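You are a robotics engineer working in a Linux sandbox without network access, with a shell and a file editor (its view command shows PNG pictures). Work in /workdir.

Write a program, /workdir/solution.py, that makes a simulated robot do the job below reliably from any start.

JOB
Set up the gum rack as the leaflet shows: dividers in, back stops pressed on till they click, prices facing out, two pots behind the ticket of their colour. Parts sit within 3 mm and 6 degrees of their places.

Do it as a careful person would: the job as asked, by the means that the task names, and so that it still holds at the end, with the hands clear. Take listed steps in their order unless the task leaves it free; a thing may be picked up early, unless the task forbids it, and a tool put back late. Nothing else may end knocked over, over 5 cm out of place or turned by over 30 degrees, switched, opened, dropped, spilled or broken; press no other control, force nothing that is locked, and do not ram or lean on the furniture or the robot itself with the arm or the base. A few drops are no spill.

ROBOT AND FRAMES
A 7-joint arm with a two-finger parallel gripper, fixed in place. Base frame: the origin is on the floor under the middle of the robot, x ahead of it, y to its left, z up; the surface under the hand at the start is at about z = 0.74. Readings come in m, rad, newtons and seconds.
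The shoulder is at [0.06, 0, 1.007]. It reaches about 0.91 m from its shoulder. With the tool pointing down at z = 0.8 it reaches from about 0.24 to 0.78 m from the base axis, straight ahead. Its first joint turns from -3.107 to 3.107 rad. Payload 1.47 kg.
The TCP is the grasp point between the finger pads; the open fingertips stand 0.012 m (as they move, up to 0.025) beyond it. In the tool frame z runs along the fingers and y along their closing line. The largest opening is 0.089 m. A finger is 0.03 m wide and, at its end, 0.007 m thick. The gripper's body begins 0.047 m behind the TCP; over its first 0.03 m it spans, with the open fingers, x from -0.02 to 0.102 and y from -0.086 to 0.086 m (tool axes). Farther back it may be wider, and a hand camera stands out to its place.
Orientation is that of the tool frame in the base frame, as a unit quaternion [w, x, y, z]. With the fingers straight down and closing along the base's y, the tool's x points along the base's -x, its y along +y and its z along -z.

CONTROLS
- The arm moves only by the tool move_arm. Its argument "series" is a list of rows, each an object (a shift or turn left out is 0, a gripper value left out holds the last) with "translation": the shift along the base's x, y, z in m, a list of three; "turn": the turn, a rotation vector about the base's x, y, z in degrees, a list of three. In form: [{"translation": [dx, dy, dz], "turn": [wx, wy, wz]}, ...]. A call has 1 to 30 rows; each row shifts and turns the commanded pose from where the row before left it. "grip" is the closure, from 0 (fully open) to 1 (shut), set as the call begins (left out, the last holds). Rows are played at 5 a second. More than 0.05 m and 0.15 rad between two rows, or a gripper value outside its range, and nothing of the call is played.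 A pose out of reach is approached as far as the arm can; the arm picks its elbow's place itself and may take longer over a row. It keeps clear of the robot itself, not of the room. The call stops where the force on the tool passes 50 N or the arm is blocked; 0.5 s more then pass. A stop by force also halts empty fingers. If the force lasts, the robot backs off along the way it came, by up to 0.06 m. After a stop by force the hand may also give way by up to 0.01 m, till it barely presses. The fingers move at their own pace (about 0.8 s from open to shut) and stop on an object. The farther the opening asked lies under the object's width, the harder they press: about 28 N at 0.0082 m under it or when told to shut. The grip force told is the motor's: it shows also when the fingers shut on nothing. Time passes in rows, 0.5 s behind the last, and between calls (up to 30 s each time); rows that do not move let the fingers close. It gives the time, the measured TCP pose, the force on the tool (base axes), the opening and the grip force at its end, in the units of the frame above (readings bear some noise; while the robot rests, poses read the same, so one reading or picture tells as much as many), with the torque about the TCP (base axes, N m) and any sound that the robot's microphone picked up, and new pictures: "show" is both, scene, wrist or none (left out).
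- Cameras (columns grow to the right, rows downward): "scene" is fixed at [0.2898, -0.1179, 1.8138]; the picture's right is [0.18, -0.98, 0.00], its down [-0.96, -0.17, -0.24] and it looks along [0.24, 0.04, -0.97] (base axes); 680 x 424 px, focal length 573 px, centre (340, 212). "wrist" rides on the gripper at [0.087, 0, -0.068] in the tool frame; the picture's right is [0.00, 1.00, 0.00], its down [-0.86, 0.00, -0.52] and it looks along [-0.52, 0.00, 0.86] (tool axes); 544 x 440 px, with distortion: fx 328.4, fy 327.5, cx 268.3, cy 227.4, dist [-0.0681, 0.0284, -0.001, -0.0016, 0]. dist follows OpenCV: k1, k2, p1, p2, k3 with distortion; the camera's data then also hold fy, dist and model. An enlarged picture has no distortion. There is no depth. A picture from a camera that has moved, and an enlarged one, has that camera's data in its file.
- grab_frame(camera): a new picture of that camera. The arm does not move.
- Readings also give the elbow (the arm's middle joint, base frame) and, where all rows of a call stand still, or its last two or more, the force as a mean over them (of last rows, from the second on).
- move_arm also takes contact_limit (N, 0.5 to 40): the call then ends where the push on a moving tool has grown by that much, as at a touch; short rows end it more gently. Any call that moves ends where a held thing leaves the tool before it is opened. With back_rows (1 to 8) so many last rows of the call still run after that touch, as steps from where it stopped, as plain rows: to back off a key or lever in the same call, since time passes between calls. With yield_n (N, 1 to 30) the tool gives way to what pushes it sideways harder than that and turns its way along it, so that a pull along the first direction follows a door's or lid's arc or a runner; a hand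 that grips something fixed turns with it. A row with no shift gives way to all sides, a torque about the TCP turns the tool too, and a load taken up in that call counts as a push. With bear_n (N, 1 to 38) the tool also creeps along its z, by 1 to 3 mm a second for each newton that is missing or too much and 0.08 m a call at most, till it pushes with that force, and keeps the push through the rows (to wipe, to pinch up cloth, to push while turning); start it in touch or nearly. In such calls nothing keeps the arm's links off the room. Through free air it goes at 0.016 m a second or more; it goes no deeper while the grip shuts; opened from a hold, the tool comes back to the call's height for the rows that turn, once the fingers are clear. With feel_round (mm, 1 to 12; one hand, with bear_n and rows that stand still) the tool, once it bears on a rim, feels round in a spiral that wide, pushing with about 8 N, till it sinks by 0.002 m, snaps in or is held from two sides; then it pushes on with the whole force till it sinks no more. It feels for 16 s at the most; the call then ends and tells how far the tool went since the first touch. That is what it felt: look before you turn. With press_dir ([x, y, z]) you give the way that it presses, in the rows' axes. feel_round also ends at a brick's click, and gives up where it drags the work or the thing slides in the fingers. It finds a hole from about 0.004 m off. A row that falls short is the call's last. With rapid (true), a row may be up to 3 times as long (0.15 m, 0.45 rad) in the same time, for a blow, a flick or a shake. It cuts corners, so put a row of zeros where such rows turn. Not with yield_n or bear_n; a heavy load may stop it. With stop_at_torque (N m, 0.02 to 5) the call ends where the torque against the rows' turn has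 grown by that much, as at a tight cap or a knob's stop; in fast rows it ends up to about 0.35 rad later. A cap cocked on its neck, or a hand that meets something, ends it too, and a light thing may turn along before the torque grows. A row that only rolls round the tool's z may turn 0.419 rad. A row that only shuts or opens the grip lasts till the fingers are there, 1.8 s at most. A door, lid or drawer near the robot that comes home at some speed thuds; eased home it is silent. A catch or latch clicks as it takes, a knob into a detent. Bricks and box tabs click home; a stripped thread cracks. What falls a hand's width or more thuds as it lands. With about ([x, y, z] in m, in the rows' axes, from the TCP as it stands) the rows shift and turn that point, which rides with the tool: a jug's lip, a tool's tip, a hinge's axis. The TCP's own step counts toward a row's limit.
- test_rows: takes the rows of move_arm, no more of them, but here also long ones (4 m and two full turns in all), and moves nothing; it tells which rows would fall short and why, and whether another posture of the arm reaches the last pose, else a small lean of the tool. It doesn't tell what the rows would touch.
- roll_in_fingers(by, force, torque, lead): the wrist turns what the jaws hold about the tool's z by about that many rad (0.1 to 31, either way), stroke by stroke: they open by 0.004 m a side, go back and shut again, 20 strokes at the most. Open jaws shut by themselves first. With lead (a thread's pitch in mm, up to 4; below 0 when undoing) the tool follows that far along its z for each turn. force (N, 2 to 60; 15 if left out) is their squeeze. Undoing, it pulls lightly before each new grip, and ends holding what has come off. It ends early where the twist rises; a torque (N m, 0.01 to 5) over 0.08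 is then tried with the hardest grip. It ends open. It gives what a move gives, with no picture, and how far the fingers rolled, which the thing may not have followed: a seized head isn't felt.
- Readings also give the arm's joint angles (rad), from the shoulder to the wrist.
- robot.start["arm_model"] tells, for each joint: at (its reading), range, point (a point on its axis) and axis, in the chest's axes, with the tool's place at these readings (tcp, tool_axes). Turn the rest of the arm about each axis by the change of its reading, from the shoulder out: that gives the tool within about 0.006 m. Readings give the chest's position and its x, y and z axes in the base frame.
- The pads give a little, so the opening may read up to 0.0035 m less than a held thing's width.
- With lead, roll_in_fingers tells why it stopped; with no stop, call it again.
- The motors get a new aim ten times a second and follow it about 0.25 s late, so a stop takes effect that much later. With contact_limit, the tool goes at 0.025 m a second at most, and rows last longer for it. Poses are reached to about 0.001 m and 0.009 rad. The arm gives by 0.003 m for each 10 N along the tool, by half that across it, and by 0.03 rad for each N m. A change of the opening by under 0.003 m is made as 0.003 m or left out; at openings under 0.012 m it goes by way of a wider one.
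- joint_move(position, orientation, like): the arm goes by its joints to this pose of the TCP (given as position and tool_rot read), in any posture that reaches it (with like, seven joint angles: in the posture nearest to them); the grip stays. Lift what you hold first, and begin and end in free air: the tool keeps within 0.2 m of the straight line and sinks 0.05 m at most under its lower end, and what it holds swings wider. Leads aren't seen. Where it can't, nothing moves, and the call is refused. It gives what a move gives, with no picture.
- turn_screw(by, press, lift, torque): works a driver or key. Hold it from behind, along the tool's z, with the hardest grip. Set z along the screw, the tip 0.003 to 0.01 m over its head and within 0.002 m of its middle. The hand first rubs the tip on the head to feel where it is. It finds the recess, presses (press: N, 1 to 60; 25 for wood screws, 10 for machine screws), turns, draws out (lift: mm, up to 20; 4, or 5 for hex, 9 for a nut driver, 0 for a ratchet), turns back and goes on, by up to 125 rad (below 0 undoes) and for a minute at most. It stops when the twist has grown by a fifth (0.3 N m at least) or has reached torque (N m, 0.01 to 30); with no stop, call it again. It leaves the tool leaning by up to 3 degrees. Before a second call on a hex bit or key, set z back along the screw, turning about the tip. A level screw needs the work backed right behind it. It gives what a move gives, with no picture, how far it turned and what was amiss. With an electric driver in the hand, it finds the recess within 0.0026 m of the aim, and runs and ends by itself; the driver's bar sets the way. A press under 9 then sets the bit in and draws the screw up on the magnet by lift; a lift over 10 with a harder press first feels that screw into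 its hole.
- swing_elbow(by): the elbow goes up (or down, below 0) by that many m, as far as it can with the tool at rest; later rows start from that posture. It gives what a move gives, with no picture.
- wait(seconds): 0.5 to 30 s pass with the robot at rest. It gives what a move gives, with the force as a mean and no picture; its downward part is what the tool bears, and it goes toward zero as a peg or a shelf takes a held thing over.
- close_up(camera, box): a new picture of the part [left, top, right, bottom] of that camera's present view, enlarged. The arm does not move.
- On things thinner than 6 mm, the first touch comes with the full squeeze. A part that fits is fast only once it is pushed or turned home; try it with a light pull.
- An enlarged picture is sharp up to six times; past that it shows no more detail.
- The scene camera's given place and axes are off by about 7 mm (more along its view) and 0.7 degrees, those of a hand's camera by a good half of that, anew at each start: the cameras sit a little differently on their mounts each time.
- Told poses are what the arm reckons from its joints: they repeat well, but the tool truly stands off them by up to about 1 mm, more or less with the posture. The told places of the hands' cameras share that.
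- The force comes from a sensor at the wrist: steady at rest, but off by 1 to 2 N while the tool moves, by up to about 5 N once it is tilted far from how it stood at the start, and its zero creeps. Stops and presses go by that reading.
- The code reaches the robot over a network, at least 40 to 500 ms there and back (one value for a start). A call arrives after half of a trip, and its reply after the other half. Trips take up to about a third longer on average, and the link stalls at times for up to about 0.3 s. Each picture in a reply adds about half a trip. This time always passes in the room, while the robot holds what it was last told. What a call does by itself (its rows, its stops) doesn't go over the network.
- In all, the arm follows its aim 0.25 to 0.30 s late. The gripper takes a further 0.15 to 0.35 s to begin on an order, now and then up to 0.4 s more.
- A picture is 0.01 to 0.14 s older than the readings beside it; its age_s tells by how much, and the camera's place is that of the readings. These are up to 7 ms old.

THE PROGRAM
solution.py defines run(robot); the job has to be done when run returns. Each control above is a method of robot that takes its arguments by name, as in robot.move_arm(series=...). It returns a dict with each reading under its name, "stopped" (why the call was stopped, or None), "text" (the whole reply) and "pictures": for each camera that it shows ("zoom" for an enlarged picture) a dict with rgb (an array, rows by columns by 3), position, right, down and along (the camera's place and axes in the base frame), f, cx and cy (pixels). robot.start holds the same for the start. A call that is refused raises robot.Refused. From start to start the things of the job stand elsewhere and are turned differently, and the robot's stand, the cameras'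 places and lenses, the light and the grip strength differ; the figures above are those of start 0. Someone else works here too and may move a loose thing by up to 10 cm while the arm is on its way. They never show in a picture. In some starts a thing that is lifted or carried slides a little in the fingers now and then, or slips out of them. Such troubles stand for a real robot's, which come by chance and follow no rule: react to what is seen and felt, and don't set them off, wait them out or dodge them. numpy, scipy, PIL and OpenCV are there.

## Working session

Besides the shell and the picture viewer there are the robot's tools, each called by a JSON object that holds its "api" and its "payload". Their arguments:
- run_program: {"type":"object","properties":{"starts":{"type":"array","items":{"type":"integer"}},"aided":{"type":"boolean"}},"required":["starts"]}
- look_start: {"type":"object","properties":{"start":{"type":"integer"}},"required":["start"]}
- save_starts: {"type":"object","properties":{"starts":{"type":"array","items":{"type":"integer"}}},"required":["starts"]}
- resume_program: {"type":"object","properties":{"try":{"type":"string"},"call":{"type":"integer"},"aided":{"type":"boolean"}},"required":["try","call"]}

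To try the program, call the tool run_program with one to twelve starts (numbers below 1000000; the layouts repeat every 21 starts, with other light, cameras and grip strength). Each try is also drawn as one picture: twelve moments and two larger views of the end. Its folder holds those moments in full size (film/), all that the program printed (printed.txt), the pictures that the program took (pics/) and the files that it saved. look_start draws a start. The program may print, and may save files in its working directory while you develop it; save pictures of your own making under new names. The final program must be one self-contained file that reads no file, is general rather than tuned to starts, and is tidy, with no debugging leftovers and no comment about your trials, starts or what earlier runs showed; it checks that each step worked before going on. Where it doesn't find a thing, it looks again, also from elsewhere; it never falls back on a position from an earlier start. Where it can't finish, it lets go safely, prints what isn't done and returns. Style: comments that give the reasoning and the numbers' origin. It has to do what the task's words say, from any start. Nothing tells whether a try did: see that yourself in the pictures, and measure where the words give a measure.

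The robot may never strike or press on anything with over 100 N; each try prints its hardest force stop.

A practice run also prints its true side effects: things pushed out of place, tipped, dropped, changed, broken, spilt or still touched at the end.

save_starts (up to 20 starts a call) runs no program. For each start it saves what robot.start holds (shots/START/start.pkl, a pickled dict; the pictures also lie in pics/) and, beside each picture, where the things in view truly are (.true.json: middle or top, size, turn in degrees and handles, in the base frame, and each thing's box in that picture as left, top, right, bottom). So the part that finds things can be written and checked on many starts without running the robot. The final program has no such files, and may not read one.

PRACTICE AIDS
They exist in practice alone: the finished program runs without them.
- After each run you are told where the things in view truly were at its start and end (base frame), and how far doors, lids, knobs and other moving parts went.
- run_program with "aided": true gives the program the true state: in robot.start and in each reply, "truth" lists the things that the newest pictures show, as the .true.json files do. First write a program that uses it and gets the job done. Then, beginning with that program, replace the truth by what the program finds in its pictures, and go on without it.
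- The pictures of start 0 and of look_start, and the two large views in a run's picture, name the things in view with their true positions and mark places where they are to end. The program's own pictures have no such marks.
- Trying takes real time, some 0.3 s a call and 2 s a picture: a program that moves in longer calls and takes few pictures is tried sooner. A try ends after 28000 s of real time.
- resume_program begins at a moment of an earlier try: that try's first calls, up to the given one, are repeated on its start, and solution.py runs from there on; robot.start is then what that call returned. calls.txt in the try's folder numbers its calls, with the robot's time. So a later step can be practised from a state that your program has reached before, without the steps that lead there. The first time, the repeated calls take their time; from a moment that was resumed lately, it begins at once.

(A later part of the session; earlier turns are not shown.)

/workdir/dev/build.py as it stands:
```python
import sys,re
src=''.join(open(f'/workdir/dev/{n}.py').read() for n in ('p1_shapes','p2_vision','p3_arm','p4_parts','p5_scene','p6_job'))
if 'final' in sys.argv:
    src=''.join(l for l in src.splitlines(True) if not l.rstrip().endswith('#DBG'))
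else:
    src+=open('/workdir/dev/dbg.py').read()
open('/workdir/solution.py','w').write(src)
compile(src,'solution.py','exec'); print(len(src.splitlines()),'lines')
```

```bash
cd /workdir/dev && cat p5_scene.py
```

```text
# ---------------------------------------------------------------- the scene

SURE = 0.8      # a fit with this agreement is hardly ever on the wrong edges


class Scene:
    """What is known to stand on the table, and the looking that keeps it up to date."""

    def __init__(self, arm):
        self.arm = arm
        self.spots = {sought: [] for sought in ALL_SOUGHT}      # where things were last seen
        # The parts in the deck and in the stands, as (shape, pose in the holder's frame).
        self.inside = {sought: [(sought.part, slot) for slot in sought.slots]
                       for sought in ALL_SOUGHT}
        self.fallen = []        # the poses of fallen dividers that are left for later

    def frame(self, holder):
        return np.eye(4) if holder is None else self.spots[holder][0]

    def seat(self, goal):
        return self.frame(goal.holder) @ goal.seat

    def pose_of(self, goal):
        return self.seat(goal) @ goal.rest

    def filling(self, holder):
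        return [piece for shape, place in self.inside[holder] for piece in moved(shape, place)]

    def in_deck(self, sought):
        """The poses of those of the sought things that have been put in."""
        return [self.frame(THE_DECK) @ place
                for shape, place in self.inside[THE_DECK] if shape is sought.shape]

    def things(self):
        """(shape, pose) of everything known."""
        return [(DIVIDER, place) for place in self.fallen] + [
            (shape, spot @ place) for sought, spots in self.spots.items() for spot in spots
            for shape, place in [(sought.shape, np.eye(4))] + self.inside[sought]]

    def pieces(self):
        return [piece for shape, place in self.things() for piece in bodies(moved(shape, place))]

    def forget(self, kind, part):
        """Strikes a part that is being worked on from the things that stand about."""
        def is_other(shape, place):
            return shape is not kind.shape or apart(place, part) > 0.015 or tilt_of(part) > 0.3

        for sought, spots in self.spots.items():
            spots[:] = [spot for spot in spots if is_other(sought.shape, spot)]
            self.inside[sought] = [(shape, place) for shape, place in self.inside[sought]
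                                   if not spots or is_other(shape, spots[0] @ place)]

    # ---- things that stand upright

    def search(self, view, sought, near=None):
        """(score, pose) of what may be the sought thing in a view, best first."""
        plan = Plan(view, self.arm.level, None if near is None else near[:2, 3],
                    0.5 if near is None else 0.16 + sought.size)
        filling = self.filling(sought)
        for piece in filling:       # a slot may be empty, and white sides are grey in the shade
            if sought.slots or piece.colour == WHITE:
                piece.colour = OTHER
        shape, found = sought.shape + filling, []
        guesses = plan.find(shape, sought.colour, sought.size, sought.height, sought.turns)
        for score, guess in guesses + ([] if near is None else [plan.slide(shape, near, 4 * MM)]):
            # Wood and orange also show on the floor, so the table has to lie round it.
            ring = np.c_[np.cos(ALL_ROUND), np.sin(ALL_ROUND), 0 * ALL_ROUND]
            around = view.labels_at(guess[:3, 3] + ring * (0.02 + 0.7 * sought.size))
            if ((around == TABLE).sum() < 0.2 * (around != UNSEEN).sum() or
                    any(apart(place, guess) < 0.015 for place in self.in_deck(sought))):
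                continue
            place, agreement = self.refine([view], sought, guess, 4 * MM)
            log("  cand", sought.name, place, score, agreement)  #DBG
            # A fallen stop or pot shares up to 0.6 of an upright one's outline, so ask more.
            if agreement > (0.4 if sought.count == 1 else 0.67):
                found.append((score + agreement, place))
        return distinct(found, 0.6 * sought.size)

    def refine(self, views, sought, guess, slack):
        """Lays a thing that stands on the table on the edges in the views."""
        guess = flat(*guess[:2, 3], self.arm.level, yaw_of(guess))
        shape, covers = sought.shape, self.filling(sought)
        if any(part in POTS.values() for part, _ in self.inside[sought]):
            shape, covers = shape + covers, []      # pots hide most of the deck, so they count
        spread = (0.01, 0.01, 0.7 * MM, 0.002, 0.002, 0.1 if len(sought.turns) > 1 else FIXED)
        return measure(views, shape, guess, spread, slack, moved(covers, guess))

    def survey(self, everywhere=False):
        """Looks over the table from above; to the sides and farther out while something is
        missing."""
        arm, views = self.arm, []
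        found = {sought: [] for sought in ALL_SOUGHT}
        left = {sought: sought.count - len(self.in_deck(sought)) for sought in ALL_SOUGHT}
        side = 1 if arm.azimuth(arm.tool[:3, 3]) > 0 else -1
        for azimuth, farther in zip(np.array([40, 0, -40, -80, 80, 45, 15, -15, -45]) * side * DEG,
                                    [0] * 5 + [0.1] * 4):
            if len(views) >= 3 and not everywhere and all(
                    sum(score > 1.3 for score, _ in found[each]) >= left[each] for each in found):
                break
            views.append(arm.go_and_look(arm.outlook(azimuth, farther)))
            for sought in ALL_SOUGHT:
                found[sought] = distinct(found[sought] + self.search(views[-1], sought),
                                         0.6 * sought.size)
        for sought in ALL_SOUGHT:
            if found[sought] or sought.count > 1:
                self.spots[sought] = [place for _, place in found[sought][:left[sought]]]
            log("survey", sought.name, *[x for item in found[sought] for x in item])  #DBG
        return views

    def visit(self, sought):
        """Goes to look at where such a thing was last seen, and surveys the table again if
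        it is gone: (view, its pose now)."""
        for sweep in range(3):
            spots = self.spots[sought]
            for spot in sorted(spots, key=lambda spot: norm(spot[:2, 3])):
                view = self.arm.view(apply(spot, (0, 0, sought.height)))
                found = [place for score, place in self.search(view, sought, spot) if score > 1.1]
                others = [other for other in spots if other is not spot]
                if found:
                    place = min(found, key=lambda place: apart(place, spot))
                    log("  visit", sought.name, "MOVED" * int(apart(place, spot) > 0.015), apart(place, spot) / MM)  #DBG
                    spots[:] = [place] + [other for other in others if apart(other, place) > 0.03]
                    return view, place
                log("  visit", sought.name, "GONE")  #DBG
                if sought.count > 1:
                    spots[:] = others
            if sweep < 2:
                self.survey(everywhere=sweep > 0)
        raise Trouble(f"no {sought.name} is to be seen")

    def see(self, holder, views, least=0.5):
        """Measures the deck or a stand anew. False if it is not where it was."""
        place, agreement = self.refine(views, holder, self.frame(holder), 3 * MM)
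        log("  deck", place, agreement)  #DBG
        if agreement > least:
            self.spots[holder] = [place]
        return agreement > least

    def take_stock(self, stand):
        """Goes to see which part is in which slot of a stand."""
        view, place = self.visit(stand)
        kinds = [A_DIVIDER] if stand is DIVIDERS else A_TICKET.values()
        self.inside[stand] = []
        for slot, kind in itertools.product(stand.slots, kinds):
            part, agreement = measure([view], kind.shape, place @ slot,
                                      (MM, MM, FIXED, 0.04, FIXED, 0.01), 3 * MM,
                                      moved(stand.shape, place))
            log("  slot", kind.name, part, agreement, shows_colour(view, kind, part))  #DBG
            if agreement > 0.5 and shows_colour(view, kind, part):
                self.inside[stand].append((kind.shape, inv(place) @ part))

    def locate(self, kind):
        """Where a part of this kind waits for its turn: the nearest, or the one that is
        farthest from a fallen one."""
        def cost(goal):
            place = self.pose_of(goal)
            return norm(place[:2, 3]) - 10 * sum(apart(place, other) for other in self.fallen)

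        if not is_flat(kind):
            return Goal(None, self.visit(kind.source)[1], np.eye(4))
        for _ in range(3):
            self.take_stock(kind.source)
            goals = [Goal(kind.source, place, np.eye(4))
                     for shape, place in self.inside[kind.source] if shape is kind.shape]
            if goals:
                return min(goals, key=cost)
        raise Trouble(f"no {kind.name} is in its stand")

    def confirm(self, kind, goal):
        """Looks, from two sides if need be, whether a part is at a place: its pose, or None.
        A ticket is always seen from both, since a back in the shade can pass for a label."""
        views = []
        for side in (-1, 1):
            x, y, _ = self.pose_of(goal)[:3, :3].T
            sides = [side * y] if is_ticket(kind) else [y, -y] if side < 0 else [x, -x]
            middle = apply(self.pose_of(goal), middle_of(kind.shape))
            views.append(self.arm.view(middle, 0.26, sides))
            if goal.holder and not self.see(goal.holder, views[-1:]):
                views = [self.visit(goal.holder)[0]]
            if is_ticket(kind) and side < 0:
                continue
            # One view cannot tell a higher part from a nearer one, so the height is taken as
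            # known. In a slot, so is the place of the foot; there the part can only lean.
            spread, leans = (2 * MM, 2 * MM, 0.4 * MM, 0.005, 0.01, 0.02), [0]
            if is_flat(kind) and goal.holder:
                spread, leans = (MM, 0.3 * MM, 0.4 * MM, 0.05, 0.01, 0.02), [0, -3, 3]
            covers = self.pieces()
            fits = [measure(views, kind.shape, self.pose_of(goal) @ tipped(x=lean), spread, 4 * MM,
                            covers, self.seat(goal), printed=is_ticket(kind)) for lean in leans]
            part, agreement = max(fits, key=lambda item: item[1])
            log("CONFIRM", kind.name, untwist(inv(self.pose_of(goal)) @ part) * 1e3, agreement, any(shows_colour(view, kind, part) for view in views))  #DBG
            if agreement > 0.6 and any(shows_colour(view, kind, part) for view in views):
                return right_way_round(views, kind, part, covers) if is_ticket(kind) else part
        return None

    # ---- parts that have fallen

    def hunt(self, kind, near=None):
        """The pose of a part that may lie anyhow: near a point, or else anywhere."""
        arm = self.arm
        if is_flat(kind) and self.inside[kind.source]:
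            # Its fall may have shifted the stand, and the parts in that would be taken for it.
            with contextlib.suppress(Trouble):
                self.visit(kind.source)
        alike = {ORANGE} if kind is A_STOP else {kind.colour, OTHER, *FLAVOURS}
        known = [piece for piece in self.pieces() if piece.colour in alike]
        known += moved(LEAFLET, arm.leaflet)
        start = arm.tool[:3, 3] if near is None else near
        azimuths = sorted(np.arange(-80, 81, 32) * DEG, key=lambda a: abs(a - arm.azimuth(start)))
        tried = []
        for azimuth in [None] * (near is not None) + azimuths:
            view = (arm.view((*near[:2], arm.level), 0.34) if azimuth is None
                    else arm.go_and_look(arm.outlook(azimuth)))
            plan = Plan(view, arm.level + 0.015, ignoring=known)
            patches = plan.patches(kind.colour, 28 * MM if is_ticket(kind) else 6 * MM)
            log("HUNT", kind.name, azimuth, *[patch * 1e3 for patch in patches])  #DBG
            for patch in sorted(patches, key=lambda patch: norm(patch - start[:2]))[:3]:
                if norm(patch - arm.shoulder[:2]) < 0.93 and sum(
                        norm(patch - other) < 0.03 for other in tried) < 2:
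                    tried.append(patch)
                    part = self.size_up(kind, np.r_[patch, plan.level], known)
                    if part is not None and not self.is_known(kind, part):
                        return part
        raise Trouble(f"no {kind.name} is to be found")

    def is_known(self, kind, part):
        """Whether this is merely one of the parts in a slot, which may lean anew."""
        return is_flat(kind) and tilt_of(part) < 2 * SLIGHT and any(
            shape is kind.shape and norm(place[:3, 3] - part[:3, 3]) < 4 * MM
            for shape, place in self.things())

    def size_up(self, kind, centre, known):
        """The pose of a part near `centre`, from three sides; None if it is something else."""
        arm, views = self.arm, []
        for angle in arm.azimuth(centre) + np.array([0, 120, -120]) * DEG:
            with contextlib.suppress(Trouble):
                views.append(arm.view(centre, 0.27, [(np.cos(angle), np.sin(angle), 0)]))
        dbg_stray(self, kind, centre, known, views)  #DBG
        if len(views) < 2:
            return None
        if apart(pose(centre), self.frame(THE_DECK)) < 0.12:    # it may have shifted the deck
            self.see(THE_DECK, views)
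        return self.make_out(kind, centre, known, views)

    def half_in(self, stand):
        """Poses of a flat part with one end in an empty slot of a stand, and one on its rim."""
        return [spot @ slot @ flat(0, 0, 6 * MM) @ tipped(x=lean, y=tilt)
                for spot in self.spots[stand] for slot in stand.slots
                if all(apart(slot, place) > 0.015 for _, place in self.inside[stand])
                for lean in (-6, 6) for tilt in (-4, 4)]

    def make_out(self, kind, centre, known, views):
        level, middle, covers = self.arm.level, middle_of(kind.shape), self.pieces()
        plans = [Plan(view, level, centre[:2], 0.2, ignoring=known) for view in views]
        for plan in plans if is_ticket(kind) else ():
            plan.patches(kind.colour, 28 * MM)      # fills in the label

        def fitted(guess, spread, slack):
            return measure(views, kind.shape, guess, spread, slack, covers,
                           pose(apply(guess, middle)), printed=is_ticket(kind))

        def refined(part):
            for slack in (6 * MM, 2 * MM):
                part, agreement = fitted(part, (5 * MM,) * 3 + (0.1,) * 3, slack)
            return part, agreement * (heights(kind.shape, part)[0] > level - 3 * MM)

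        fits = []
        for score, guess in attitudes(plans, kind.shape, centre):
            part, agreement = refined(guess)
            log("  attitude", part, score, agreement, heights(kind.shape, part)[0] / MM)  #DBG
            if agreement:
                fits.append((agreement + 0.5 * score, agreement, part))
            if len(fits) >= 10 and max(agreement for _, agreement, _ in fits) > SURE:
                break
        if not fits:
            return None
        fits.sort(key=lambda item: -item[0])
        _, agreement, part = fits[0]
        log("  first", 0, agreement)  #DBG
        if agreement < SURE:
            # Its neighbours may hide too much of its colour for that search. So it is tried half
            # way back in a slot, and the best fits are jostled to get them off false edges.
            # Among so many guesses one gains a little by chance, so only a clear gain counts.
            guesses = [guess for guess in self.half_in(kind.source) if apart(guess, part) < 0.06]
            guesses += [guess for _, _, near in fits[:3] for guess in jostled(kind.shape, near)]
            for _ in range(3):
                other, its_agreement = max(map(refined, guesses), key=lambda item: item[1])
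                guesses = [other] + jostled(kind.shape, other)
            if its_agreement > max(agreement + 0.1, SURE):
                part, agreement = other, its_agreement
        if kind is A_DIVIDER:       # upside down it differs only by two rounded corners
            other, its_agreement = refined(part @ pose(middle) @ tipped(x=180) @ pose(-middle))
            if its_agreement > agreement + 0.03:
                part, agreement = other, its_agreement
        log("  final", 0, agreement, part)  #DBG
        if agreement < 0.55:
            return None
        # Most likely it rests on one of its faces, and on the table or on a stand.
        level_part, level_agreement = fitted(settled(kind.shape, part),
                                             (MM, MM, MM, FIXED, FIXED, 0.02), 2 * MM)
        log("  settled", level_part, level_agreement, agreement, heights(kind.shape, level_part)[0] / MM)  #DBG
        if level_agreement > max(agreement - 0.2, 0.55):
            low = heights(kind.shape, level_part)[0]
            above = low - self.ground_under(np.r_[apply(level_part, middle)[:2], low])
            part = raised(level_part, -above * (above < 3 * MM))
        return right_way_round(views, kind, part, covers) if is_ticket(kind) else part

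    def ground_under(self, point):
        """The height of a stand's top if the point is about on that, or else of the table."""
        for stand in (DIVIDERS, PRICES):
            for spot in self.spots[stand]:
                top, inner = heights(stand.shape, spot)[1], apply(inv(spot), point) * (1, 1, 0.5)
                if point[2] > top - 3 * MM and gap(stand.shape, inner[None]) < 0:
                    return top
        return self.arm.level

    def bare_spots(self, near, radius):
        """A few bare places on the table, in easy reach and close to the point `near`."""
        arm, spots = self.arm, []
        for swing in np.array([0, 30, -30, 60, -60]) * DEG:
            azimuth = np.clip(arm.azimuth(near) + swing, -1.4, 1.4)
            plan = Plan(arm.go_and_look(arm.outlook(azimuth)), arm.level, cell=4 * MM)
            bare = cv2.morphologyEx((plan.labels == TABLE).astype(np.uint8), cv2.MORPH_CLOSE,
                                    np.ones((2, 2)))
            room = cv2.distanceTransform(bare, cv2.DIST_L2, 3) * plan.cell
            rows, columns = np.nonzero(room > radius)
            places = plan.corner + np.c_[columns, rows] * plan.cell
            places = places[np.abs(norm(places - arm.shoulder[:2], axis=1) - 0.485) < 0.135]
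            spots = distinct(spots + [(-norm(place - near[:2]), flat(*place, arm.level))
                                      for place in places[::3]], 0.07)
            if len(spots) >= 3:
                break
        return [place for _, place in spots[:5]]

    # ---- getting ready

    def read_leaflet(self, views):
        """Places the leaflet, and returns the lanes' flavours as it shows them."""
        arm = self.arm
        for azimuth in np.array([20, -20, 60, -60, 0]) * DEG:
            arm.leaflet, length = find_leaflet(views, arm.level)
            orders = [read_lanes(view, arm.leaflet) for view in views if length > 0.3]
            log("leaflet", arm.leaflet, length, orders)  #DBG
            if any(orders):
                return next(filter(None, orders))
            views = views + [arm.go_and_look(arm.outlook(azimuth))]
        raise Trouble("the leaflet cannot be read")

    def see_fingers(self):
        """Finds the camera's true place on the hand from the shut fingers, and returns the
        view. It may be 10 mm off its told place, so the fit starts from all over that range."""
        arm = self.arm
        azimuth = arm.azimuth(arm.tool[:3, 3])
        round_tips = np.vstack([grid([15], (-9, 9), (12, 22)), grid([15], (-4, 4), [26])])
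        arm.grip(0)
        others = sorted(np.arange(-70, 71, 20) * DEG, key=lambda other: abs(other - azimuth))
        for turn in [azimuth] + others:
            arm.travel(arm.outlook(turn))
            view = arm.look(3, apply(arm.tool, (0.015, 0, 0.012)))
            fits = []
            for shift in grid(range(-12, 13, 4), range(-12, 13, 4), [0]):
                start = arm.mount @ pose(shift)
                tips = Sight(view, SHUT_FINGERS, lambda x, start=start: inv(start @ pose(x)))
                x = fit([tips], [3 * MM] * 3, 2.5 * MM)
                fits.append((tips.agreement(x) - norm(x + shift), start @ pose(x)))
            agreement, mount = max(fits, key=lambda item: item[0])
            view.camera, view.blanked = view.tool @ mount, view.labels
            behind = view.labels_at(apply(view.tool, round_tips))
            log("fingers", agreement, behind, untwist(inv(arm.mount) @ mount) * 1e3)  #DBG
            if agreement > 0.9 and DARK not in behind:      # black on black would mislead
                arm.mount = mount
                arm.grip(FULL_OPENING)
                return view
        raise Trouble("the fingers cannot be made out in the hand camera")

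    def calibrate(self, fingers):
        """Finds the camera's true aim, and the table's height, from the deck seen from three
        sides together with the view of the fingers. False if these do not agree."""
        arm = self.arm
        deck, mount = self.visit(THE_DECK)[1], arm.mount
        middle = deck[:3, 3]
        # Unknown: the mount, the deck, and how far the tool stands off each told pose.
        spread = [2 * MM] * 3 + [0.007] * 3 + [0.01] * 3 + [0.001, 0.001, 0.05] + [0.3 * MM] * 9
        sights = [Sight(fingers, SHUT_FINGERS, lambda x: inv(mount @ twist(x[:6])))]
        for turn, lean, distance in ((0, 10, 0.3), (-110, 0, 0.25), (110, 0, 0.25)):
            ahead = pose(-apply(mount, (0, 0, distance)))
            options = [(abs(other - turn) * DEG,
                        hand(middle, arm.azimuth(middle) + other * DEG, lean * DEG) @ ahead)
                       for other in range(turn - 60, turn + 61, 10)]
            _, tool = easiest(options, arm.strain)
            if tool is None:
                return False
            view = arm.go_and_look(tool, 1.2, middle)

            def place(x, first=9 + 3 * len(sights), tool=view.tool):
                camera = pose(x[first:first + 3]) @ tool @ mount @ twist(x[:6])
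                return inv(camera) @ deck @ twist(x[6:12])

            sights.append(Sight(view, DECK, place, moved(view.in_hand, inv(deck) @ view.tool)))
        for slack in (5 * MM, 10 * MM, 15 * MM):
            x = fit(sights, spread, slack)
            log("calibrated", x[:6] * 1e3, np.array([s.agreement(x) for s in sights]), deck @ twist(x[6:12]))  #DBG
            dbg_fit(sights, x, 0)  #DBG
            if min(sight.agreement(x) for sight in sights) > 0.7:
                arm.mount, self.spots[THE_DECK] = mount @ twist(x[:6]), [deck @ twist(x[6:12])]
                arm.level = self.frame(THE_DECK)[2, 3]
                return True
        return False
```

```bash
cd /workdir/dev && python3 build.py final && cd .. && python3 -m py_compile solution.py && awk 'length>100' solution.py | wc -l; grep -nE 'log\(|dbg_|FAKE|ENDS|#DBG|truth' solution.py | head; python3 -m pyflakes solution.py 2>&1 | head; grep -n "print(" solution.py; grep -nE "open\(|np\.load|pickle|imread" solution.py; mkdir -p dev/old/v048 && cp solution.py dev/p?_*.py dev/old/v048/ && md5sum solution.py; grep -niE "#.*(trial|earlier run|start [0-9]|tried in|in runs|was seen in)" solution.py
```

```text
2436 lines
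0
python3.13: No module named pyflakes
2432:        print("The rack is set up.")
2436:        print(f"Not done: {', '.join(names) or 'the whole rack'} ({trouble}).")
98732be2cdce02b3d90ceb08021140fc  solution.py
```

```bash
cd /workdir && sed -n 1,60p solution.py; diff dev/old/v039/solution.py solution.py | grep -c '^[<>]'
```

```text
"""Sets up the gum rack: dividers, back stops, price tickets, then two rows of pots.

The slots leave only 0.6 mm a side, less than the hand camera's mounting error and the
arm's step. So the program calibrates the camera on the deck and the fingers, and before
each part goes in it measures the part in the fingers and the deck in the same picture.
Parts are found by their colours and then measured by laying their outlines on the edges.

Lengths are metres, except in the shapes, which are millimetres measured in close-ups.
"""
import contextlib
import copy
import functools
import itertools
from dataclasses import dataclass, replace

import cv2
import numpy as np
from numpy.linalg import inv, norm
from scipy.spatial import ConvexHull
from scipy.spatial.transform import Rotation

MM = 1e-3
DEG = np.pi / 180


class Trouble(Exception):
    """A step cannot be finished."""


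# ---------------------------------------------------------------- poses (4 x 4 matrices)

def pose(place=(0, 0, 0), axes=np.eye(3)):
    result = np.eye(4)
    result[:3, :3], result[:3, 3] = axes, place
    return result


def twist(six):
    """The pose given by a shift and a rotation vector."""
    return pose(six[:3], cv2.Rodrigues(np.array(six[3:], float))[0])


def untwist(frame):
    return np.r_[frame[:3, 3], Rotation.from_matrix(frame[:3, :3]).as_rotvec()]


def flat(x, y, z=0.0, yaw=0.0):
    return twist([x, y, z, 0, 0, yaw])


def tipped(x=0, y=0, z=0):
    """A turn given as a rotation vector in degrees."""
    return twist(np.array([0, 0, 0, x, y, z]) * DEG)


def raised(frame, height):
    return flat(0, 0, height) @ frame


def apply(frame, points):
142
```

```bash
cd /workdir && cat dev/final_check.py | head -40; python3 dev/final_check.py 2>&1 | tail -10
```

```text
"""Sets up the gum rack: dividers, back stops, price tickets, then two rows of pots.

The slots leave only 0.6 mm a side, less than the hand camera's mounting error and the
arm's step. So the program calibrates the camera on the deck and the fingers, and before
each part goes in it measures the part in the fingers and the deck in the same picture.
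Parts are found by their colours and then measured by laying their outlines on the edges.

Lengths are metres, except in the shapes, which are millimetres measured in close-ups.
"""
import contextlib
import copy
import functools
import itertools
from dataclasses import dataclass, replace

import cv2
import numpy as np
from numpy.linalg import inv, norm
from scipy.spatial import ConvexHull
from scipy.spatial.transform import Rotation

MM = 1e-3
DEG = np.pi / 180


class Trouble(Exception):
    """A step cannot be finished."""


# ---------------------------------------------------------------- poses (4 x 4 matrices)

def pose(place=(0, 0, 0), axes=np.eye(3)):
    result = np.eye(4)
    result[:3, :3], result[:3, 3] = axes, place
    return result


def twist(six):
    """The pose given by a shift and a rotation vector."""
    return pose(six[:3], cv2.Rodrigues(np.array(six[3:], float))[0])
```

{"api": "run_program", "payload": {"starts": [273,274,275,276,277,278,279,280,281,282,283]}}

```text
start 273: the program ran to its end; ended at 890 s after 541 calls; force stops 0; side effects: none; picture: runs/048_start273/film.png
truly, at the start (base frame, m): lane deck middle [0.49, -0.055, 0.752], turned -19.0 degrees; lane divider middle [0.587, 0.215, 0.772], turned -92.0 degrees; lane divider middle [0.586, 0.181, 0.772], turned -92.0 degrees; lane divider middle [0.585, 0.147, 0.772], turned -92.0 degrees; lane divider middle [0.584, 0.113, 0.772], turned -92.0 degrees; mint price ticket middle [0.606, 0.306, 0.774], turned -89.0 degrees; mint gum pot middle [0.728, -0.412, 0.78], turned -10.0 degrees; mint gum pot middle [0.51, -0.244, 0.78], turned -36.0 degrees; peach price ticket middle [0.654, 0.307, 0.774], turned -89.0 degrees; peach gum pot middle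 [0.626, -0.261, 0.78], turned 33.0 degrees; peach gum pot middle [0.439, -0.328, 0.78], turned -16.0 degrees; blueberry price ticket middle [0.558, 0.304, 0.774], turned -89.0 degrees; blueberry gum pot middle [0.555, -0.418, 0.78], turned 72.0 degrees; blueberry gum pot middle [0.521, -0.328, 0.78], turned 21.0 degrees; back stop middle [0.393, 0.305, 0.771], turned -84.0 degrees; back stop middle [0.758, 0.281, 0.771], turned -111.0 degrees
truly, at the end (base frame, m): lane deck middle [0.49, -0.056, 0.752], turned -19.0 degrees; lane divider middle [0.579, -0.084, 0.773], turned -19.0 degrees; lane divider middle [0.52, -0.064, 0.773], turned -19.0 degrees; lane divider middle [0.462, -0.043, 0.773], turned -19.0 degrees; lane divider middle [0.403, -0.023, 0.773], turned -19.0 degrees; mint price ticket middle [0.402, -0.118, 0.775], turned -20.0 degrees; mint gum pot middle [0.417, -0.078, 0.792], turned -89.0 degrees; mint gum pot middle [0.434, -0.03, 0.792], turned -116.0 degrees; peach price ticket middle [0.462, -0.138, 0.775], turned -19.0 degrees; peach gum pot middle [0.475, -0.099, 0.792], turned -47.0 degrees; peach gum pot middle [0.492, -0.05, 0.792], turned -80.0 degrees; blueberry price ticket middle [0.519, -0.16, 0.775], turned -19.0 degrees; blueberry gum pot middle [0.533, -0.119, 0.792], turned 7.0 degrees; blueberry gum pot middle [0.55, -0.07, 0.792], turned 121.0 degrees; back stop middle [0.449, 0.015, 0.782], turned -19.0 degrees; back stop middle [0.566, -0.026, 0.782], turned -18.0 degrees
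The rack is set up.

start 274: the program ran to its end; ended at 879 s after 574 calls; force stops 0; side effects: none; picture: runs/048_start274/film.png
truly, at the start (base frame, m): lane deck middle [0.462, -0.078, 0.752], turned -18.0 degrees; lane divider middle [0.553, 0.2, 0.772], turned -77.0 degrees; lane divider middle [0.561, 0.167, 0.772], turned -77.0 degrees; lane divider middle [0.568, 0.134, 0.772], turned -77.0 degrees; lane divider middle [0.576, 0.101, 0.772], turned -77.0 degrees; mint price ticket middle [0.567, 0.296, 0.774], turned -86.0 degrees; mint gum pot middle [0.719, -0.38, 0.78], turned 14.0 degrees; mint gum pot middle [0.64, -0.215, 0.78], turned -16.0 degrees; peach price ticket middle [0.615, 0.3, 0.774], turned -86.0 degrees; peach gum pot middle [0.621, -0.296, 0.78], turned 25.0 degrees; peach gum pot middle [0.579, -0.462, 0.78], turned 1.0 degrees; blueberry price ticket middle [0.519, 0.293, 0.774], turned -86.0 degrees; blueberry gum pot middle [0.605, -0.38, 0.78], turned 50.0 degrees; blueberry gum pot middle [0.434, -0.326, 0.78], turned 4.0 degrees; back stop middle [0.38, 0.246, 0.771], turned -77.0 degrees; back stop middle [0.762, 0.392, 0.771], turned -78.0 degrees
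truly, at the end (base frame, m): lane deck middle [0.461, -0.078, 0.752], turned -18.0 degrees; lane divider middle [0.551, -0.105, 0.773], turned -18.0 degrees; lane divider middle [0.492, -0.086, 0.773], turned -18.0 degrees; lane divider middle [0.374, -0.047, 0.773], turned -18.0 degrees; lane divider middle [0.433, -0.066, 0.773], turned -18.0 degrees; mint price ticket middle [0.375, -0.143, 0.775], turned -18.0 degrees; mint gum pot middle [0.387, -0.102, 0.792], turned 116.0 degrees; mint gum pot middle [0.404, -0.054, 0.792], turned -110.0 degrees; peach price ticket middle [0.434, -0.162, 0.775], turned -18.0 degrees; peach gum pot middle [0.463, -0.073, 0.792], turned -53.0 degrees; peach gum pot middle [0.448, -0.122, 0.792], turned -63.0 degrees; blueberry price ticket middle [0.493, -0.181, 0.775], turned -18.0 degrees; blueberry gum pot middle [0.507, -0.141, 0.792], turned 152.0 degrees; blueberry gum pot middle [0.522, -0.093, 0.792], turned -58.0 degrees; back stop middle [0.419, -0.009, 0.782], turned -17.0 degrees; back stop middle [0.537, -0.048, 0.782], turned -18.0 degrees
The rack is set up.

start 275: the program ran to its end; ended at 2034 s after 1068 calls; force stops 0; side effects: none; picture: runs/048_start275/film.png
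truly, at the start (base frame, m): lane deck middle [0.259, -0.311, 0.752], turned -137.0 degrees; lane divider middle [0.631, -0.306, 0.772], turned -160.0 degrees; lane divider middle [0.599, -0.318, 0.772], turned -160.0 degrees; lane divider middle [0.567, -0.33, 0.772], turned -160.0 degrees; lane divider middle [0.535, -0.341, 0.772], turned -160.0 degrees; mint price ticket middle [0.61, -0.116, 0.774], turned -129.0 degrees; mint gum pot middle [0.173, -0.771, 0.78], turned -28.0 degrees; mint gum pot middle [0.308, -0.528, 0.78], turned -82.0 degrees; peach price ticket middle [0.647, -0.146, 0.774], turned -129.0 degrees; peach gum pot middle [0.362, -0.615, 0.78], turned -16.0 degrees; peach gum pot middle [0.054, -0.547, 0.78], turned -49.0 degrees; blueberry price ticket middle [0.572, -0.086, 0.774], turned -129.0 degrees; blueberry gum pot middle [0.223, -0.656, 0.78], turned 16.0 degrees; blueberry gum pot middle [0.146, -0.475, 0.78], turned 8.0 degrees; back stop middle [0.675, -0.016, 0.771], turned -129.0 degrees; back stop middle [0.786, -0.212, 0.771], turned -163.0 degrees
truly, at the end (base frame, m): lane deck middle [0.259, -0.312, 0.752], turned -137.0 degrees; lane divider middle [0.193, -0.377, 0.773], turned 43.0 degrees; lane divider middle [0.239, -0.335, 0.773], turned -137.0 degrees; lane divider middle [0.284, -0.293, 0.773], turned -137.0 degrees; mint price ticket middle [0.244, -0.205, 0.775], turned -137.0 degrees; mint gum pot middle [0.275, -0.237, 0.792], turned -1.0 degrees; mint gum pot middle [0.309, -0.276, 0.792], turned -69.0 degrees; peach price ticket middle [0.2, -0.248, 0.775], turned -138.0 degrees; peach gum pot middle [0.228, -0.279, 0.792], turned -3.0 degrees; peach gum pot middle [0.264, -0.317, 0.792], turned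 -5.0 degrees; blueberry price ticket middle [0.154, -0.29, 0.775], turned -137.0 degrees; blueberry gum pot middle [0.184, -0.322, 0.792], turned 44.0 degrees; blueberry gum pot middle [0.217, -0.359, 0.792], turned 33.0 degrees; back stop middle [0.341, -0.309, 0.782], turned -137.0 degrees; back stop middle [0.25, -0.393, 0.782], turned -137.0 degrees; back stop middle [0.295, -0.351, 0.782], turned -137.0 degrees
The rack is set up.

start 276: the program ran to its end; ended at 911 s after 581 calls; force stops 0; side effects: none; picture: runs/048_start276/film.png
truly, at the start (base frame, m): lane deck middle [0.536, 0.022, 0.752], turned 171.0 degrees; lane divider middle [0.611, 0.273, 0.772], turned -87.0 degrees; lane divider middle [0.613, 0.239, 0.772], turned -87.0 degrees; lane divider middle [0.615, 0.205, 0.772], turned -87.0 degrees; lane divider middle [0.616, 0.171, 0.772], turned -87.0 degrees; mint price ticket middle [0.637, 0.374, 0.774], turned -94.0 degrees; mint gum pot middle [0.641, -0.403, 0.78], turned -22.0 degrees; mint gum pot middle [0.482, -0.14, 0.78], turned -34.0 degrees; peach price ticket middle [0.685, 0.371, 0.774], turned -94.0 degrees; peach gum pot middle [0.682, -0.184, 0.78], turned 2.0 degrees; peach gum pot middle [0.411, -0.269, 0.78], turned -33.0 degrees; blueberry price ticket middle [0.589, 0.377, 0.774], turned -94.0 degrees; blueberry gum pot middle [0.674, -0.305, 0.78], turned 53.0 degrees; blueberry gum pot middle [0.576, -0.224, 0.78], turned 32.0 degrees; back stop middle [0.496, 0.528, 0.771], turned -98.0 degrees; back stop middle [0.705, 0.492, 0.771], turned -103.0 degrees
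truly, at the end (base frame, m): lane deck middle [0.536, 0.022, 0.752], turned 171.0 degrees; lane divider middle [0.444, 0.034, 0.773], turned 171.0 degrees; lane divider middle [0.505, 0.025, 0.773], turned 171.0 degrees; lane divider middle [0.566, 0.015, 0.773], turned 171.0 degrees; lane divider middle [0.626, 0.006, 0.773], turned 171.0 degrees; mint price ticket middle [0.611, 0.099, 0.775], turned 171.0 degrees; mint gum pot middle [0.604, 0.058, 0.792], turned 89.0 degrees; mint gum pot middle [0.596, 0.007, 0.792], turned 62.0 degrees; peach price ticket middle [0.55, 0.109, 0.775], turned 172.0 degrees; peach gum pot middle [0.543, 0.067, 0.792], turned 98.0 degrees; peach gum pot middle [0.535, 0.017, 0.792], turned -103.0 degrees; blueberry price ticket middle [0.487, 0.118, 0.775], turned 171.0 degrees; blueberry gum pot middle [0.482, 0.077, 0.792], turned 164.0 degrees; blueberry gum pot middle [0.473, 0.026, 0.792], turned 142.0 degrees; back stop middle [0.589, -0.039, 0.782], turned 171.0 degrees; back stop middle [0.467, -0.021, 0.782], turned 170.0 degrees
The rack is set up.

start 277: the program ran to its end; ended at 1671 s after 929 calls; force stops 0; side effects: none; picture: runs/048_start277/film.png
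truly, at the start (base frame, m): lane deck middle [0.528, -0.065, 0.752], turned 98.0 degrees; lane divider middle [0.583, 0.202, 0.772], turned -86.0 degrees; lane divider middle [0.585, 0.169, 0.772], turned -86.0 degrees; lane divider middle [0.588, 0.135, 0.772], turned -86.0 degrees; lane divider middle [0.591, 0.101, 0.772], turned -86.0 degrees; mint price ticket middle [0.529, 0.291, 0.774], turned -101.0 degrees; mint gum pot middle [0.527, -0.533, 0.78], turned -81.0 degrees; mint gum pot middle [0.472, -0.242, 0.78], turned -2.0 degrees; peach price ticket middle [0.577, 0.281, 0.774], turned -101.0 degrees; peach gum pot middle [0.694, -0.234, 0.78], turned -4.0 degrees; peach gum pot middle [0.554, -0.457, 0.78], turned 5.0 degrees; blueberry price ticket middle [0.482, 0.3, 0.774], turned -101.0 degrees; blueberry gum pot middle [0.613, -0.38, 0.78], turned 75.0 degrees; blueberry gum pot middle [0.529, -0.348, 0.78], turned 20.0 degrees; back stop middle [0.388, 0.36, 0.771], turned -110.0 degrees; back stop middle [0.65, 0.406, 0.771], turned -76.0 degrees
truly, at the end (base frame, m): lane deck middle [0.52, -0.07, 0.752], turned 101.0 degrees; lane divider middle [0.499, 0.021, 0.773], turned 101.0 degrees; lane divider middle [0.512, -0.04, 0.773], turned -79.0 degrees; lane divider middle [0.524, -0.101, 0.773], turned -78.0 degrees; lane divider middle [0.537, -0.162, 0.773], turned -78.0 degrees; mint price ticket middle [0.618, -0.113, 0.775], turned 101.0 degrees; mint gum pot middle [0.578, -0.122, 0.792], turned -25.0 degrees; mint gum pot middle [0.528, -0.132, 0.792], turned 40.0 degrees; peach price ticket middle [0.606, -0.053, 0.775], turned 101.0 degrees; peach gum pot middle [0.566, -0.061, 0.792], turned 23.0 degrees; peach gum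 pot middle [0.515, -0.071, 0.792], turned 60.0 degrees; blueberry price ticket middle [0.593, 0.008, 0.775], turned 101.0 degrees; blueberry gum pot middle [0.553, 0.0, 0.792], turned 117.0 degrees; blueberry gum pot middle [0.503, -0.01, 0.792], turned 62.0 degrees; back stop middle [0.481, -0.141, 0.782], turned 101.0 degrees; back stop middle [0.456, -0.02, 0.782], turned 101.0 degrees
The rack is set up.

start 278: the program ran to its end; ended at 1718 s after 849 calls; force stops 0; side effects: none; picture: runs/048_start278/film.png
truly, at the start (base frame, m): lane deck middle [0.532, -0.104, 0.752], turned -1.0 degrees; lane divider middle [0.641, 0.166, 0.772], turned -89.0 degrees; lane divider middle [0.642, 0.132, 0.772], turned -89.0 degrees; lane divider middle [0.642, 0.098, 0.772], turned -89.0 degrees; lane divider middle [0.642, 0.064, 0.772], turned -89.0 degrees; mint price ticket middle [0.503, 0.283, 0.774], turned -87.0 degrees; mint gum pot middle [0.665, -0.468, 0.78], turned -8.0 degrees; mint gum pot middle [0.45, -0.265, 0.78], turned -14.0 degrees; peach price ticket middle [0.551, 0.285, 0.774], turned -87.0 degrees; peach gum pot middle [0.699, -0.199, 0.78], turned 25.0 degrees; peach gum pot middle [0.408, -0.449, 0.78], turned -158.0 degrees; blueberry price ticket middle [0.456, 0.28, 0.774], turned -87.0 degrees; blueberry gum pot middle [0.615, -0.36, 0.78], turned 51.0 degrees; blueberry gum pot middle [0.558, -0.273, 0.78], turned -129.0 degrees; back stop middle [0.466, 0.389, 0.771], turned -63.0 degrees; back stop middle [0.744, 0.258, 0.771], turned -125.0 degrees
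truly, at the end (base frame, m): lane deck middle [0.531, -0.104, 0.752], turned 0.0 degrees; lane divider middle [0.624, -0.102, 0.773], turned 0.0 degrees; lane divider middle [0.561, -0.102, 0.773], turned 0.0 degrees; lane divider middle [0.501, -0.101, 0.773], turned 0.0 degrees; lane divider middle [0.437, -0.101, 0.773], turned 180.0 degrees; mint price ticket middle [0.469, -0.19, 0.775], turned 0.0 degrees; mint gum pot middle [0.469, -0.149, 0.792], turned -52.0 degrees; mint gum pot middle [0.469, -0.098, 0.792], turned -27.0 degrees; peach price ticket middle [0.531, -0.191, 0.775], turned 0.0 degrees; peach gum pot middle [0.531, -0.15, 0.792], turned -51.0 degrees; peach gum pot middle [0.532, -0.097, 0.792], turned -47.0 degrees; blueberry price ticket middle [0.592, -0.192, 0.775], turned -1.0 degrees; blueberry gum pot middle [0.593, -0.151, 0.792], turned -172.0 degrees; blueberry gum pot middle [0.594, -0.099, 0.792], turned 170.0 degrees; back stop middle [0.594, -0.051, 0.782], turned 0.0 degrees; back stop middle [0.532, -0.051, 0.782], turned 0.0 degrees
The rack is set up.

start 279: the program ran to its end; ended at 1005 s after 573 calls; force stops 0; side effects: none; picture: runs/048_start279/film.png
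truly, at the start (base frame, m): lane deck middle [0.623, -0.056, 0.752], turned 165.0 degrees; lane divider middle [0.557, 0.213, 0.772], turned -87.0 degrees; lane divider middle [0.56, 0.179, 0.772], turned -87.0 degrees; lane divider middle [0.562, 0.145, 0.772], turned -87.0 degrees; lane divider middle [0.564, 0.111, 0.772], turned -87.0 degrees; mint price ticket middle [0.583, 0.298, 0.774], turned -84.0 degrees; mint gum pot middle [0.73, -0.41, 0.78], turned -2.0 degrees; mint gum pot middle [0.442, -0.151, 0.78], turned 1.0 degrees; peach price ticket middle [0.631, 0.303, 0.774], turned -84.0 degrees; peach gum pot middle [0.669, -0.268, 0.78], turned 30.0 degrees; peach gum pot middle [0.49, -0.425, 0.78], turned -31.0 degrees; blueberry price ticket middle [0.535, 0.293, 0.774], turned -84.0 degrees; blueberry gum pot middle [0.556, -0.253, 0.78], turned 17.0 degrees; blueberry gum pot middle [0.48, -0.333, 0.78], turned 2.0 degrees; back stop middle [0.398, 0.272, 0.771], turned -117.0 degrees; back stop middle [0.774, 0.384, 0.771], turned -83.0 degrees
truly, at the end (base frame, m): lane deck middle [0.623, -0.056, 0.752], turned 165.0 degrees; lane divider middle [0.532, -0.034, 0.773], turned 165.0 degrees; lane divider middle [0.592, -0.051, 0.773], turned 165.0 degrees; lane divider middle [0.652, -0.067, 0.773], turned 165.0 degrees; lane divider middle [0.712, -0.082, 0.773], turned 165.0 degrees; mint price ticket middle [0.706, 0.012, 0.775], turned 165.0 degrees; mint gum pot middle [0.693, -0.028, 0.792], turned 103.0 degrees; mint gum pot middle [0.681, -0.077, 0.792], turned 90.0 degrees; peach price ticket middle [0.645, 0.03, 0.775], turned 165.0 degrees; peach gum pot middle [0.635, -0.012, 0.792], turned 136.0 degrees; peach gum pot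 middle [0.621, -0.062, 0.792], turned 89.0 degrees; blueberry price ticket middle [0.586, 0.045, 0.775], turned 165.0 degrees; blueberry gum pot middle [0.575, 0.005, 0.792], turned 122.0 degrees; blueberry gum pot middle [0.561, -0.045, 0.792], turned 123.0 degrees; back stop middle [0.669, -0.123, 0.782], turned 165.0 degrees; back stop middle [0.549, -0.091, 0.782], turned 165.0 degrees
The rack is set up.

start 280: the program ran to its end; ended at 920 s after 587 calls; force stops 0; side effects: none; picture: runs/048_start280/film.png
truly, at the start (base frame, m): lane deck middle [0.499, -0.119, 0.752], turned -25.0 degrees; lane divider middle [0.609, 0.158, 0.772], turned -90.0 degrees; lane divider middle [0.61, 0.124, 0.772], turned -90.0 degrees; lane divider middle [0.61, 0.09, 0.772], turned -90.0 degrees; lane divider middle [0.61, 0.056, 0.772], turned -90.0 degrees; mint price ticket middle [0.561, 0.238, 0.774], turned -79.0 degrees; mint gum pot middle [0.634, -0.55, 0.78], turned 1.0 degrees; mint gum pot middle [0.519, -0.302, 0.78], turned -54.0 degrees; peach price ticket middle [0.608, 0.247, 0.774], turned -79.0 degrees; peach gum pot middle [0.611, -0.305, 0.78], turned 26.0 degrees; peach gum pot middle [0.392, -0.37, 0.78], turned -14.0 degrees; blueberry price ticket middle [0.514, 0.229, 0.774], turned -79.0 degrees; blueberry gum pot middle [0.622, -0.466, 0.78], turned 59.0 degrees; blueberry gum pot middle [0.49, -0.423, 0.78], turned 39.0 degrees; back stop middle [0.383, 0.295, 0.771], turned -82.0 degrees; back stop middle [0.722, 0.292, 0.771], turned -95.0 degrees
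truly, at the end (base frame, m): lane deck middle [0.498, -0.119, 0.752], turned -25.0 degrees; lane divider middle [0.584, -0.155, 0.773], turned -25.0 degrees; lane divider middle [0.527, -0.13, 0.773], turned -25.0 degrees; lane divider middle [0.47, -0.104, 0.773], turned -25.0 degrees; lane divider middle [0.415, -0.078, 0.773], turned -25.0 degrees; mint price ticket middle [0.405, -0.173, 0.775], turned -25.0 degrees; mint gum pot middle [0.423, -0.136, 0.792], turned -69.0 degrees; mint gum pot middle [0.445, -0.088, 0.792], turned 40.0 degrees; peach price ticket middle [0.462, -0.199, 0.775], turned -25.0 degrees; peach gum pot middle [0.479, -0.161, 0.792], turned -59.0 degrees; peach gum pot middle [0.501, -0.114, 0.792], turned -85.0 degrees; blueberry price ticket middle [0.518, -0.225, 0.775], turned -25.0 degrees; blueberry gum pot middle [0.535, -0.186, 0.792], turned -10.0 degrees; blueberry gum pot middle [0.557, -0.14, 0.792], turned -31.0 degrees; back stop middle [0.576, -0.097, 0.782], turned -25.0 degrees; back stop middle [0.52, -0.071, 0.782], turned -24.0 degrees
The rack is set up.

start 281: the program ran to its end; ended at 1054 s after 561 calls; force stops 0; side effects: none; picture: runs/048_start281/film.png
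truly, at the start (base frame, m): lane deck middle [0.432, -0.054, 0.752], turned -168.0 degrees; lane divider middle [0.52, 0.21, 0.772], turned -84.0 degrees; lane divider middle [0.523, 0.176, 0.772], turned -84.0 degrees; lane divider middle [0.527, 0.142, 0.772], turned -84.0 degrees; lane divider middle [0.53, 0.109, 0.772], turned -84.0 degrees; mint price ticket middle [0.634, 0.303, 0.774], turned -89.0 degrees; mint gum pot middle [0.696, -0.416, 0.78], turned 14.0 degrees; mint gum pot middle [0.429, -0.247, 0.78], turned 95.0 degrees; peach price ticket middle [0.682, 0.304, 0.774], turned -89.0 degrees; peach gum pot middle [0.601, -0.295, 0.78], turned 13.0 degrees; peach gum pot middle [0.418, -0.365, 0.78], turned -82.0 degrees; blueberry price ticket middle [0.586, 0.302, 0.774], turned -89.0 degrees; blueberry gum pot middle [0.614, -0.401, 0.78], turned 33.0 degrees; blueberry gum pot middle [0.508, -0.365, 0.78], turned -156.0 degrees; back stop middle [0.489, 0.344, 0.771], turned -77.0 degrees; back stop middle [0.677, 0.398, 0.771], turned -68.0 degrees
truly, at the end (base frame, m): lane deck middle [0.432, -0.054, 0.752], turned -168.0 degrees; lane divider middle [0.342, -0.076, 0.773], turned -168.0 degrees; lane divider middle [0.402, -0.062, 0.773], turned -168.0 degrees; lane divider middle [0.463, -0.05, 0.773], turned -168.0 degrees; lane divider middle [0.524, -0.036, 0.773], turned -168.0 degrees; mint price ticket middle [0.474, 0.045, 0.775], turned -167.0 degrees; mint gum pot middle [0.484, 0.004, 0.792], turned -34.0 degrees; mint gum pot middle [0.495, -0.046, 0.792], turned -133.0 degrees; peach price ticket middle [0.413, 0.033, 0.775], turned -168.0 degrees; peach gum pot middle [0.423, -0.008, 0.792], turned 145.0 degrees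; peach gum pot middle [0.434, -0.059, 0.792], turned 65.0 degrees; blueberry price ticket middle [0.353, 0.019, 0.775], turned -167.0 degrees; blueberry gum pot middle [0.362, -0.022, 0.792], turned 166.0 degrees; blueberry gum pot middle [0.373, -0.072, 0.792], turned -9.0 degrees; back stop middle [0.504, -0.092, 0.782], turned -168.0 degrees; back stop middle [0.383, -0.118, 0.782], turned -167.0 degrees
The rack is set up.

start 282: the program ran to its end; ended at 961 s after 557 calls; force stops 0; side effects: none; picture: runs/048_start282/film.png
truly, at the start (base frame, m): lane deck middle [0.636, 0.058, 0.752], turned 4.0 degrees; lane divider middle [0.446, 0.321, 0.772], turned -79.0 degrees; lane divider middle [0.453, 0.288, 0.772], turned -79.0 degrees; lane divider middle [0.459, 0.255, 0.772], turned -79.0 degrees; lane divider middle [0.466, 0.221, 0.772], turned -79.0 degrees; mint price ticket middle [0.655, 0.304, 0.774], turned -85.0 degrees; mint gum pot middle [0.623, -0.34, 0.78], turned -21.0 degrees; mint gum pot middle [0.41, -0.078, 0.78], turned -152.0 degrees; peach price ticket middle [0.702, 0.308, 0.774], turned -85.0 degrees; peach gum pot middle [0.683, -0.115, 0.78], turned 16.0 degrees; peach gum pot middle [0.511, -0.319, 0.78], turned -11.0 degrees; blueberry price ticket middle [0.607, 0.299, 0.774], turned -85.0 degrees; blueberry gum pot middle [0.733, -0.238, 0.78], turned 50.0 degrees; blueberry gum pot middle [0.533, -0.229, 0.78], turned 13.0 degrees; back stop middle [0.632, 0.431, 0.771], turned -125.0 degrees; back stop middle [0.736, 0.417, 0.771], turned -128.0 degrees
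truly, at the end (base frame, m): lane deck middle [0.636, 0.057, 0.752], turned 5.0 degrees; lane divider middle [0.728, 0.068, 0.773], turned 5.0 degrees; lane divider middle [0.667, 0.063, 0.773], turned 5.0 degrees; lane divider middle [0.605, 0.057, 0.773], turned 5.0 degrees; lane divider middle [0.543, 0.052, 0.773], turned 5.0 degrees; mint price ticket middle [0.58, -0.034, 0.775], turned 4.0 degrees; mint gum pot middle [0.578, 0.005, 0.792], turned -76.0 degrees; mint gum pot middle [0.574, 0.059, 0.792], turned -43.0 degrees; peach price ticket middle [0.643, -0.029, 0.775], turned 4.0 degrees; peach gum pot middle [0.639, 0.012, 0.792], turned 125.0 degrees; peach gum pot middle [0.636, 0.064, 0.792], turned 121.0 degrees; blueberry price ticket middle [0.705, -0.024, 0.775], turned 5.0 degrees; blueberry gum pot middle [0.701, 0.016, 0.792], turned -20.0 degrees; blueberry gum pot middle [0.698, 0.068, 0.792], turned -42.0 degrees; back stop middle [0.632, 0.11, 0.782], turned 5.0 degrees; back stop middle [0.693, 0.115, 0.782], turned 5.0 degrees
The rack is set up.

start 283: the program ran to its end; ended at 1058 s after 586 calls; force stops 0; side effects: none; picture: runs/048_start283/film.png
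truly, at the start (base frame, m): lane deck middle [0.428, -0.077, 0.752], turned -105.0 degrees; lane divider middle [0.641, 0.219, 0.772], turned -89.0 degrees; lane divider middle [0.642, 0.185, 0.772], turned -89.0 degrees; lane divider middle [0.643, 0.151, 0.772], turned -89.0 degrees; lane divider middle [0.643, 0.117, 0.772], turned -89.0 degrees; mint price ticket middle [0.626, 0.305, 0.774], turned -91.0 degrees; mint gum pot middle [0.708, -0.347, 0.78], turned -7.0 degrees; mint gum pot middle [0.648, -0.173, 0.78], turned -19.0 degrees; peach price ticket middle [0.674, 0.305, 0.774], turned -91.0 degrees; peach gum pot middle [0.617, -0.272, 0.78], turned 11.0 degrees; peach gum pot middle [0.593, -0.478, 0.78], turned -19.0 degrees; blueberry price ticket middle [0.578, 0.306, 0.774], turned -91.0 degrees; blueberry gum pot middle [0.609, -0.367, 0.78], turned -6.0 degrees; blueberry gum pot middle [0.515, -0.348, 0.78], turned 44.0 degrees; back stop middle [0.468, 0.248, 0.771], turned -114.0 degrees; back stop middle [0.671, 0.412, 0.771], turned -67.0 degrees
truly, at the end (base frame, m): lane deck middle [0.427, -0.078, 0.752], turned -105.0 degrees; lane divider middle [0.407, -0.168, 0.773], turned -105.0 degrees; lane divider middle [0.422, -0.107, 0.773], turned -105.0 degrees; lane divider middle [0.439, -0.048, 0.773], turned -105.0 degrees; lane divider middle [0.454, 0.012, 0.773], turned -105.0 degrees; mint price ticket middle [0.359, 0.004, 0.775], turned -104.0 degrees; mint gum pot middle [0.399, -0.005, 0.792], turned 9.0 degrees; mint gum pot middle [0.449, -0.02, 0.792], turned -17.0 degrees; peach price ticket middle [0.342, -0.056, 0.775], turned -105.0 degrees; peach gum pot middle [0.434, -0.079, 0.792], turned 27.0 degrees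; peach gum pot middle [0.384, -0.066, 0.792], turned 11.0 degrees; blueberry price ticket middle [0.326, -0.114, 0.775], turned -105.0 degrees; blueberry gum pot middle [0.368, -0.126, 0.792], turned 9.0 degrees; blueberry gum pot middle [0.419, -0.139, 0.792], turned 60.0 degrees; back stop middle [0.495, -0.031, 0.782], turned -106.0 degrees; back stop middle [0.463, -0.151, 0.782], turned -105.0 degrees
The rack is set up.
```

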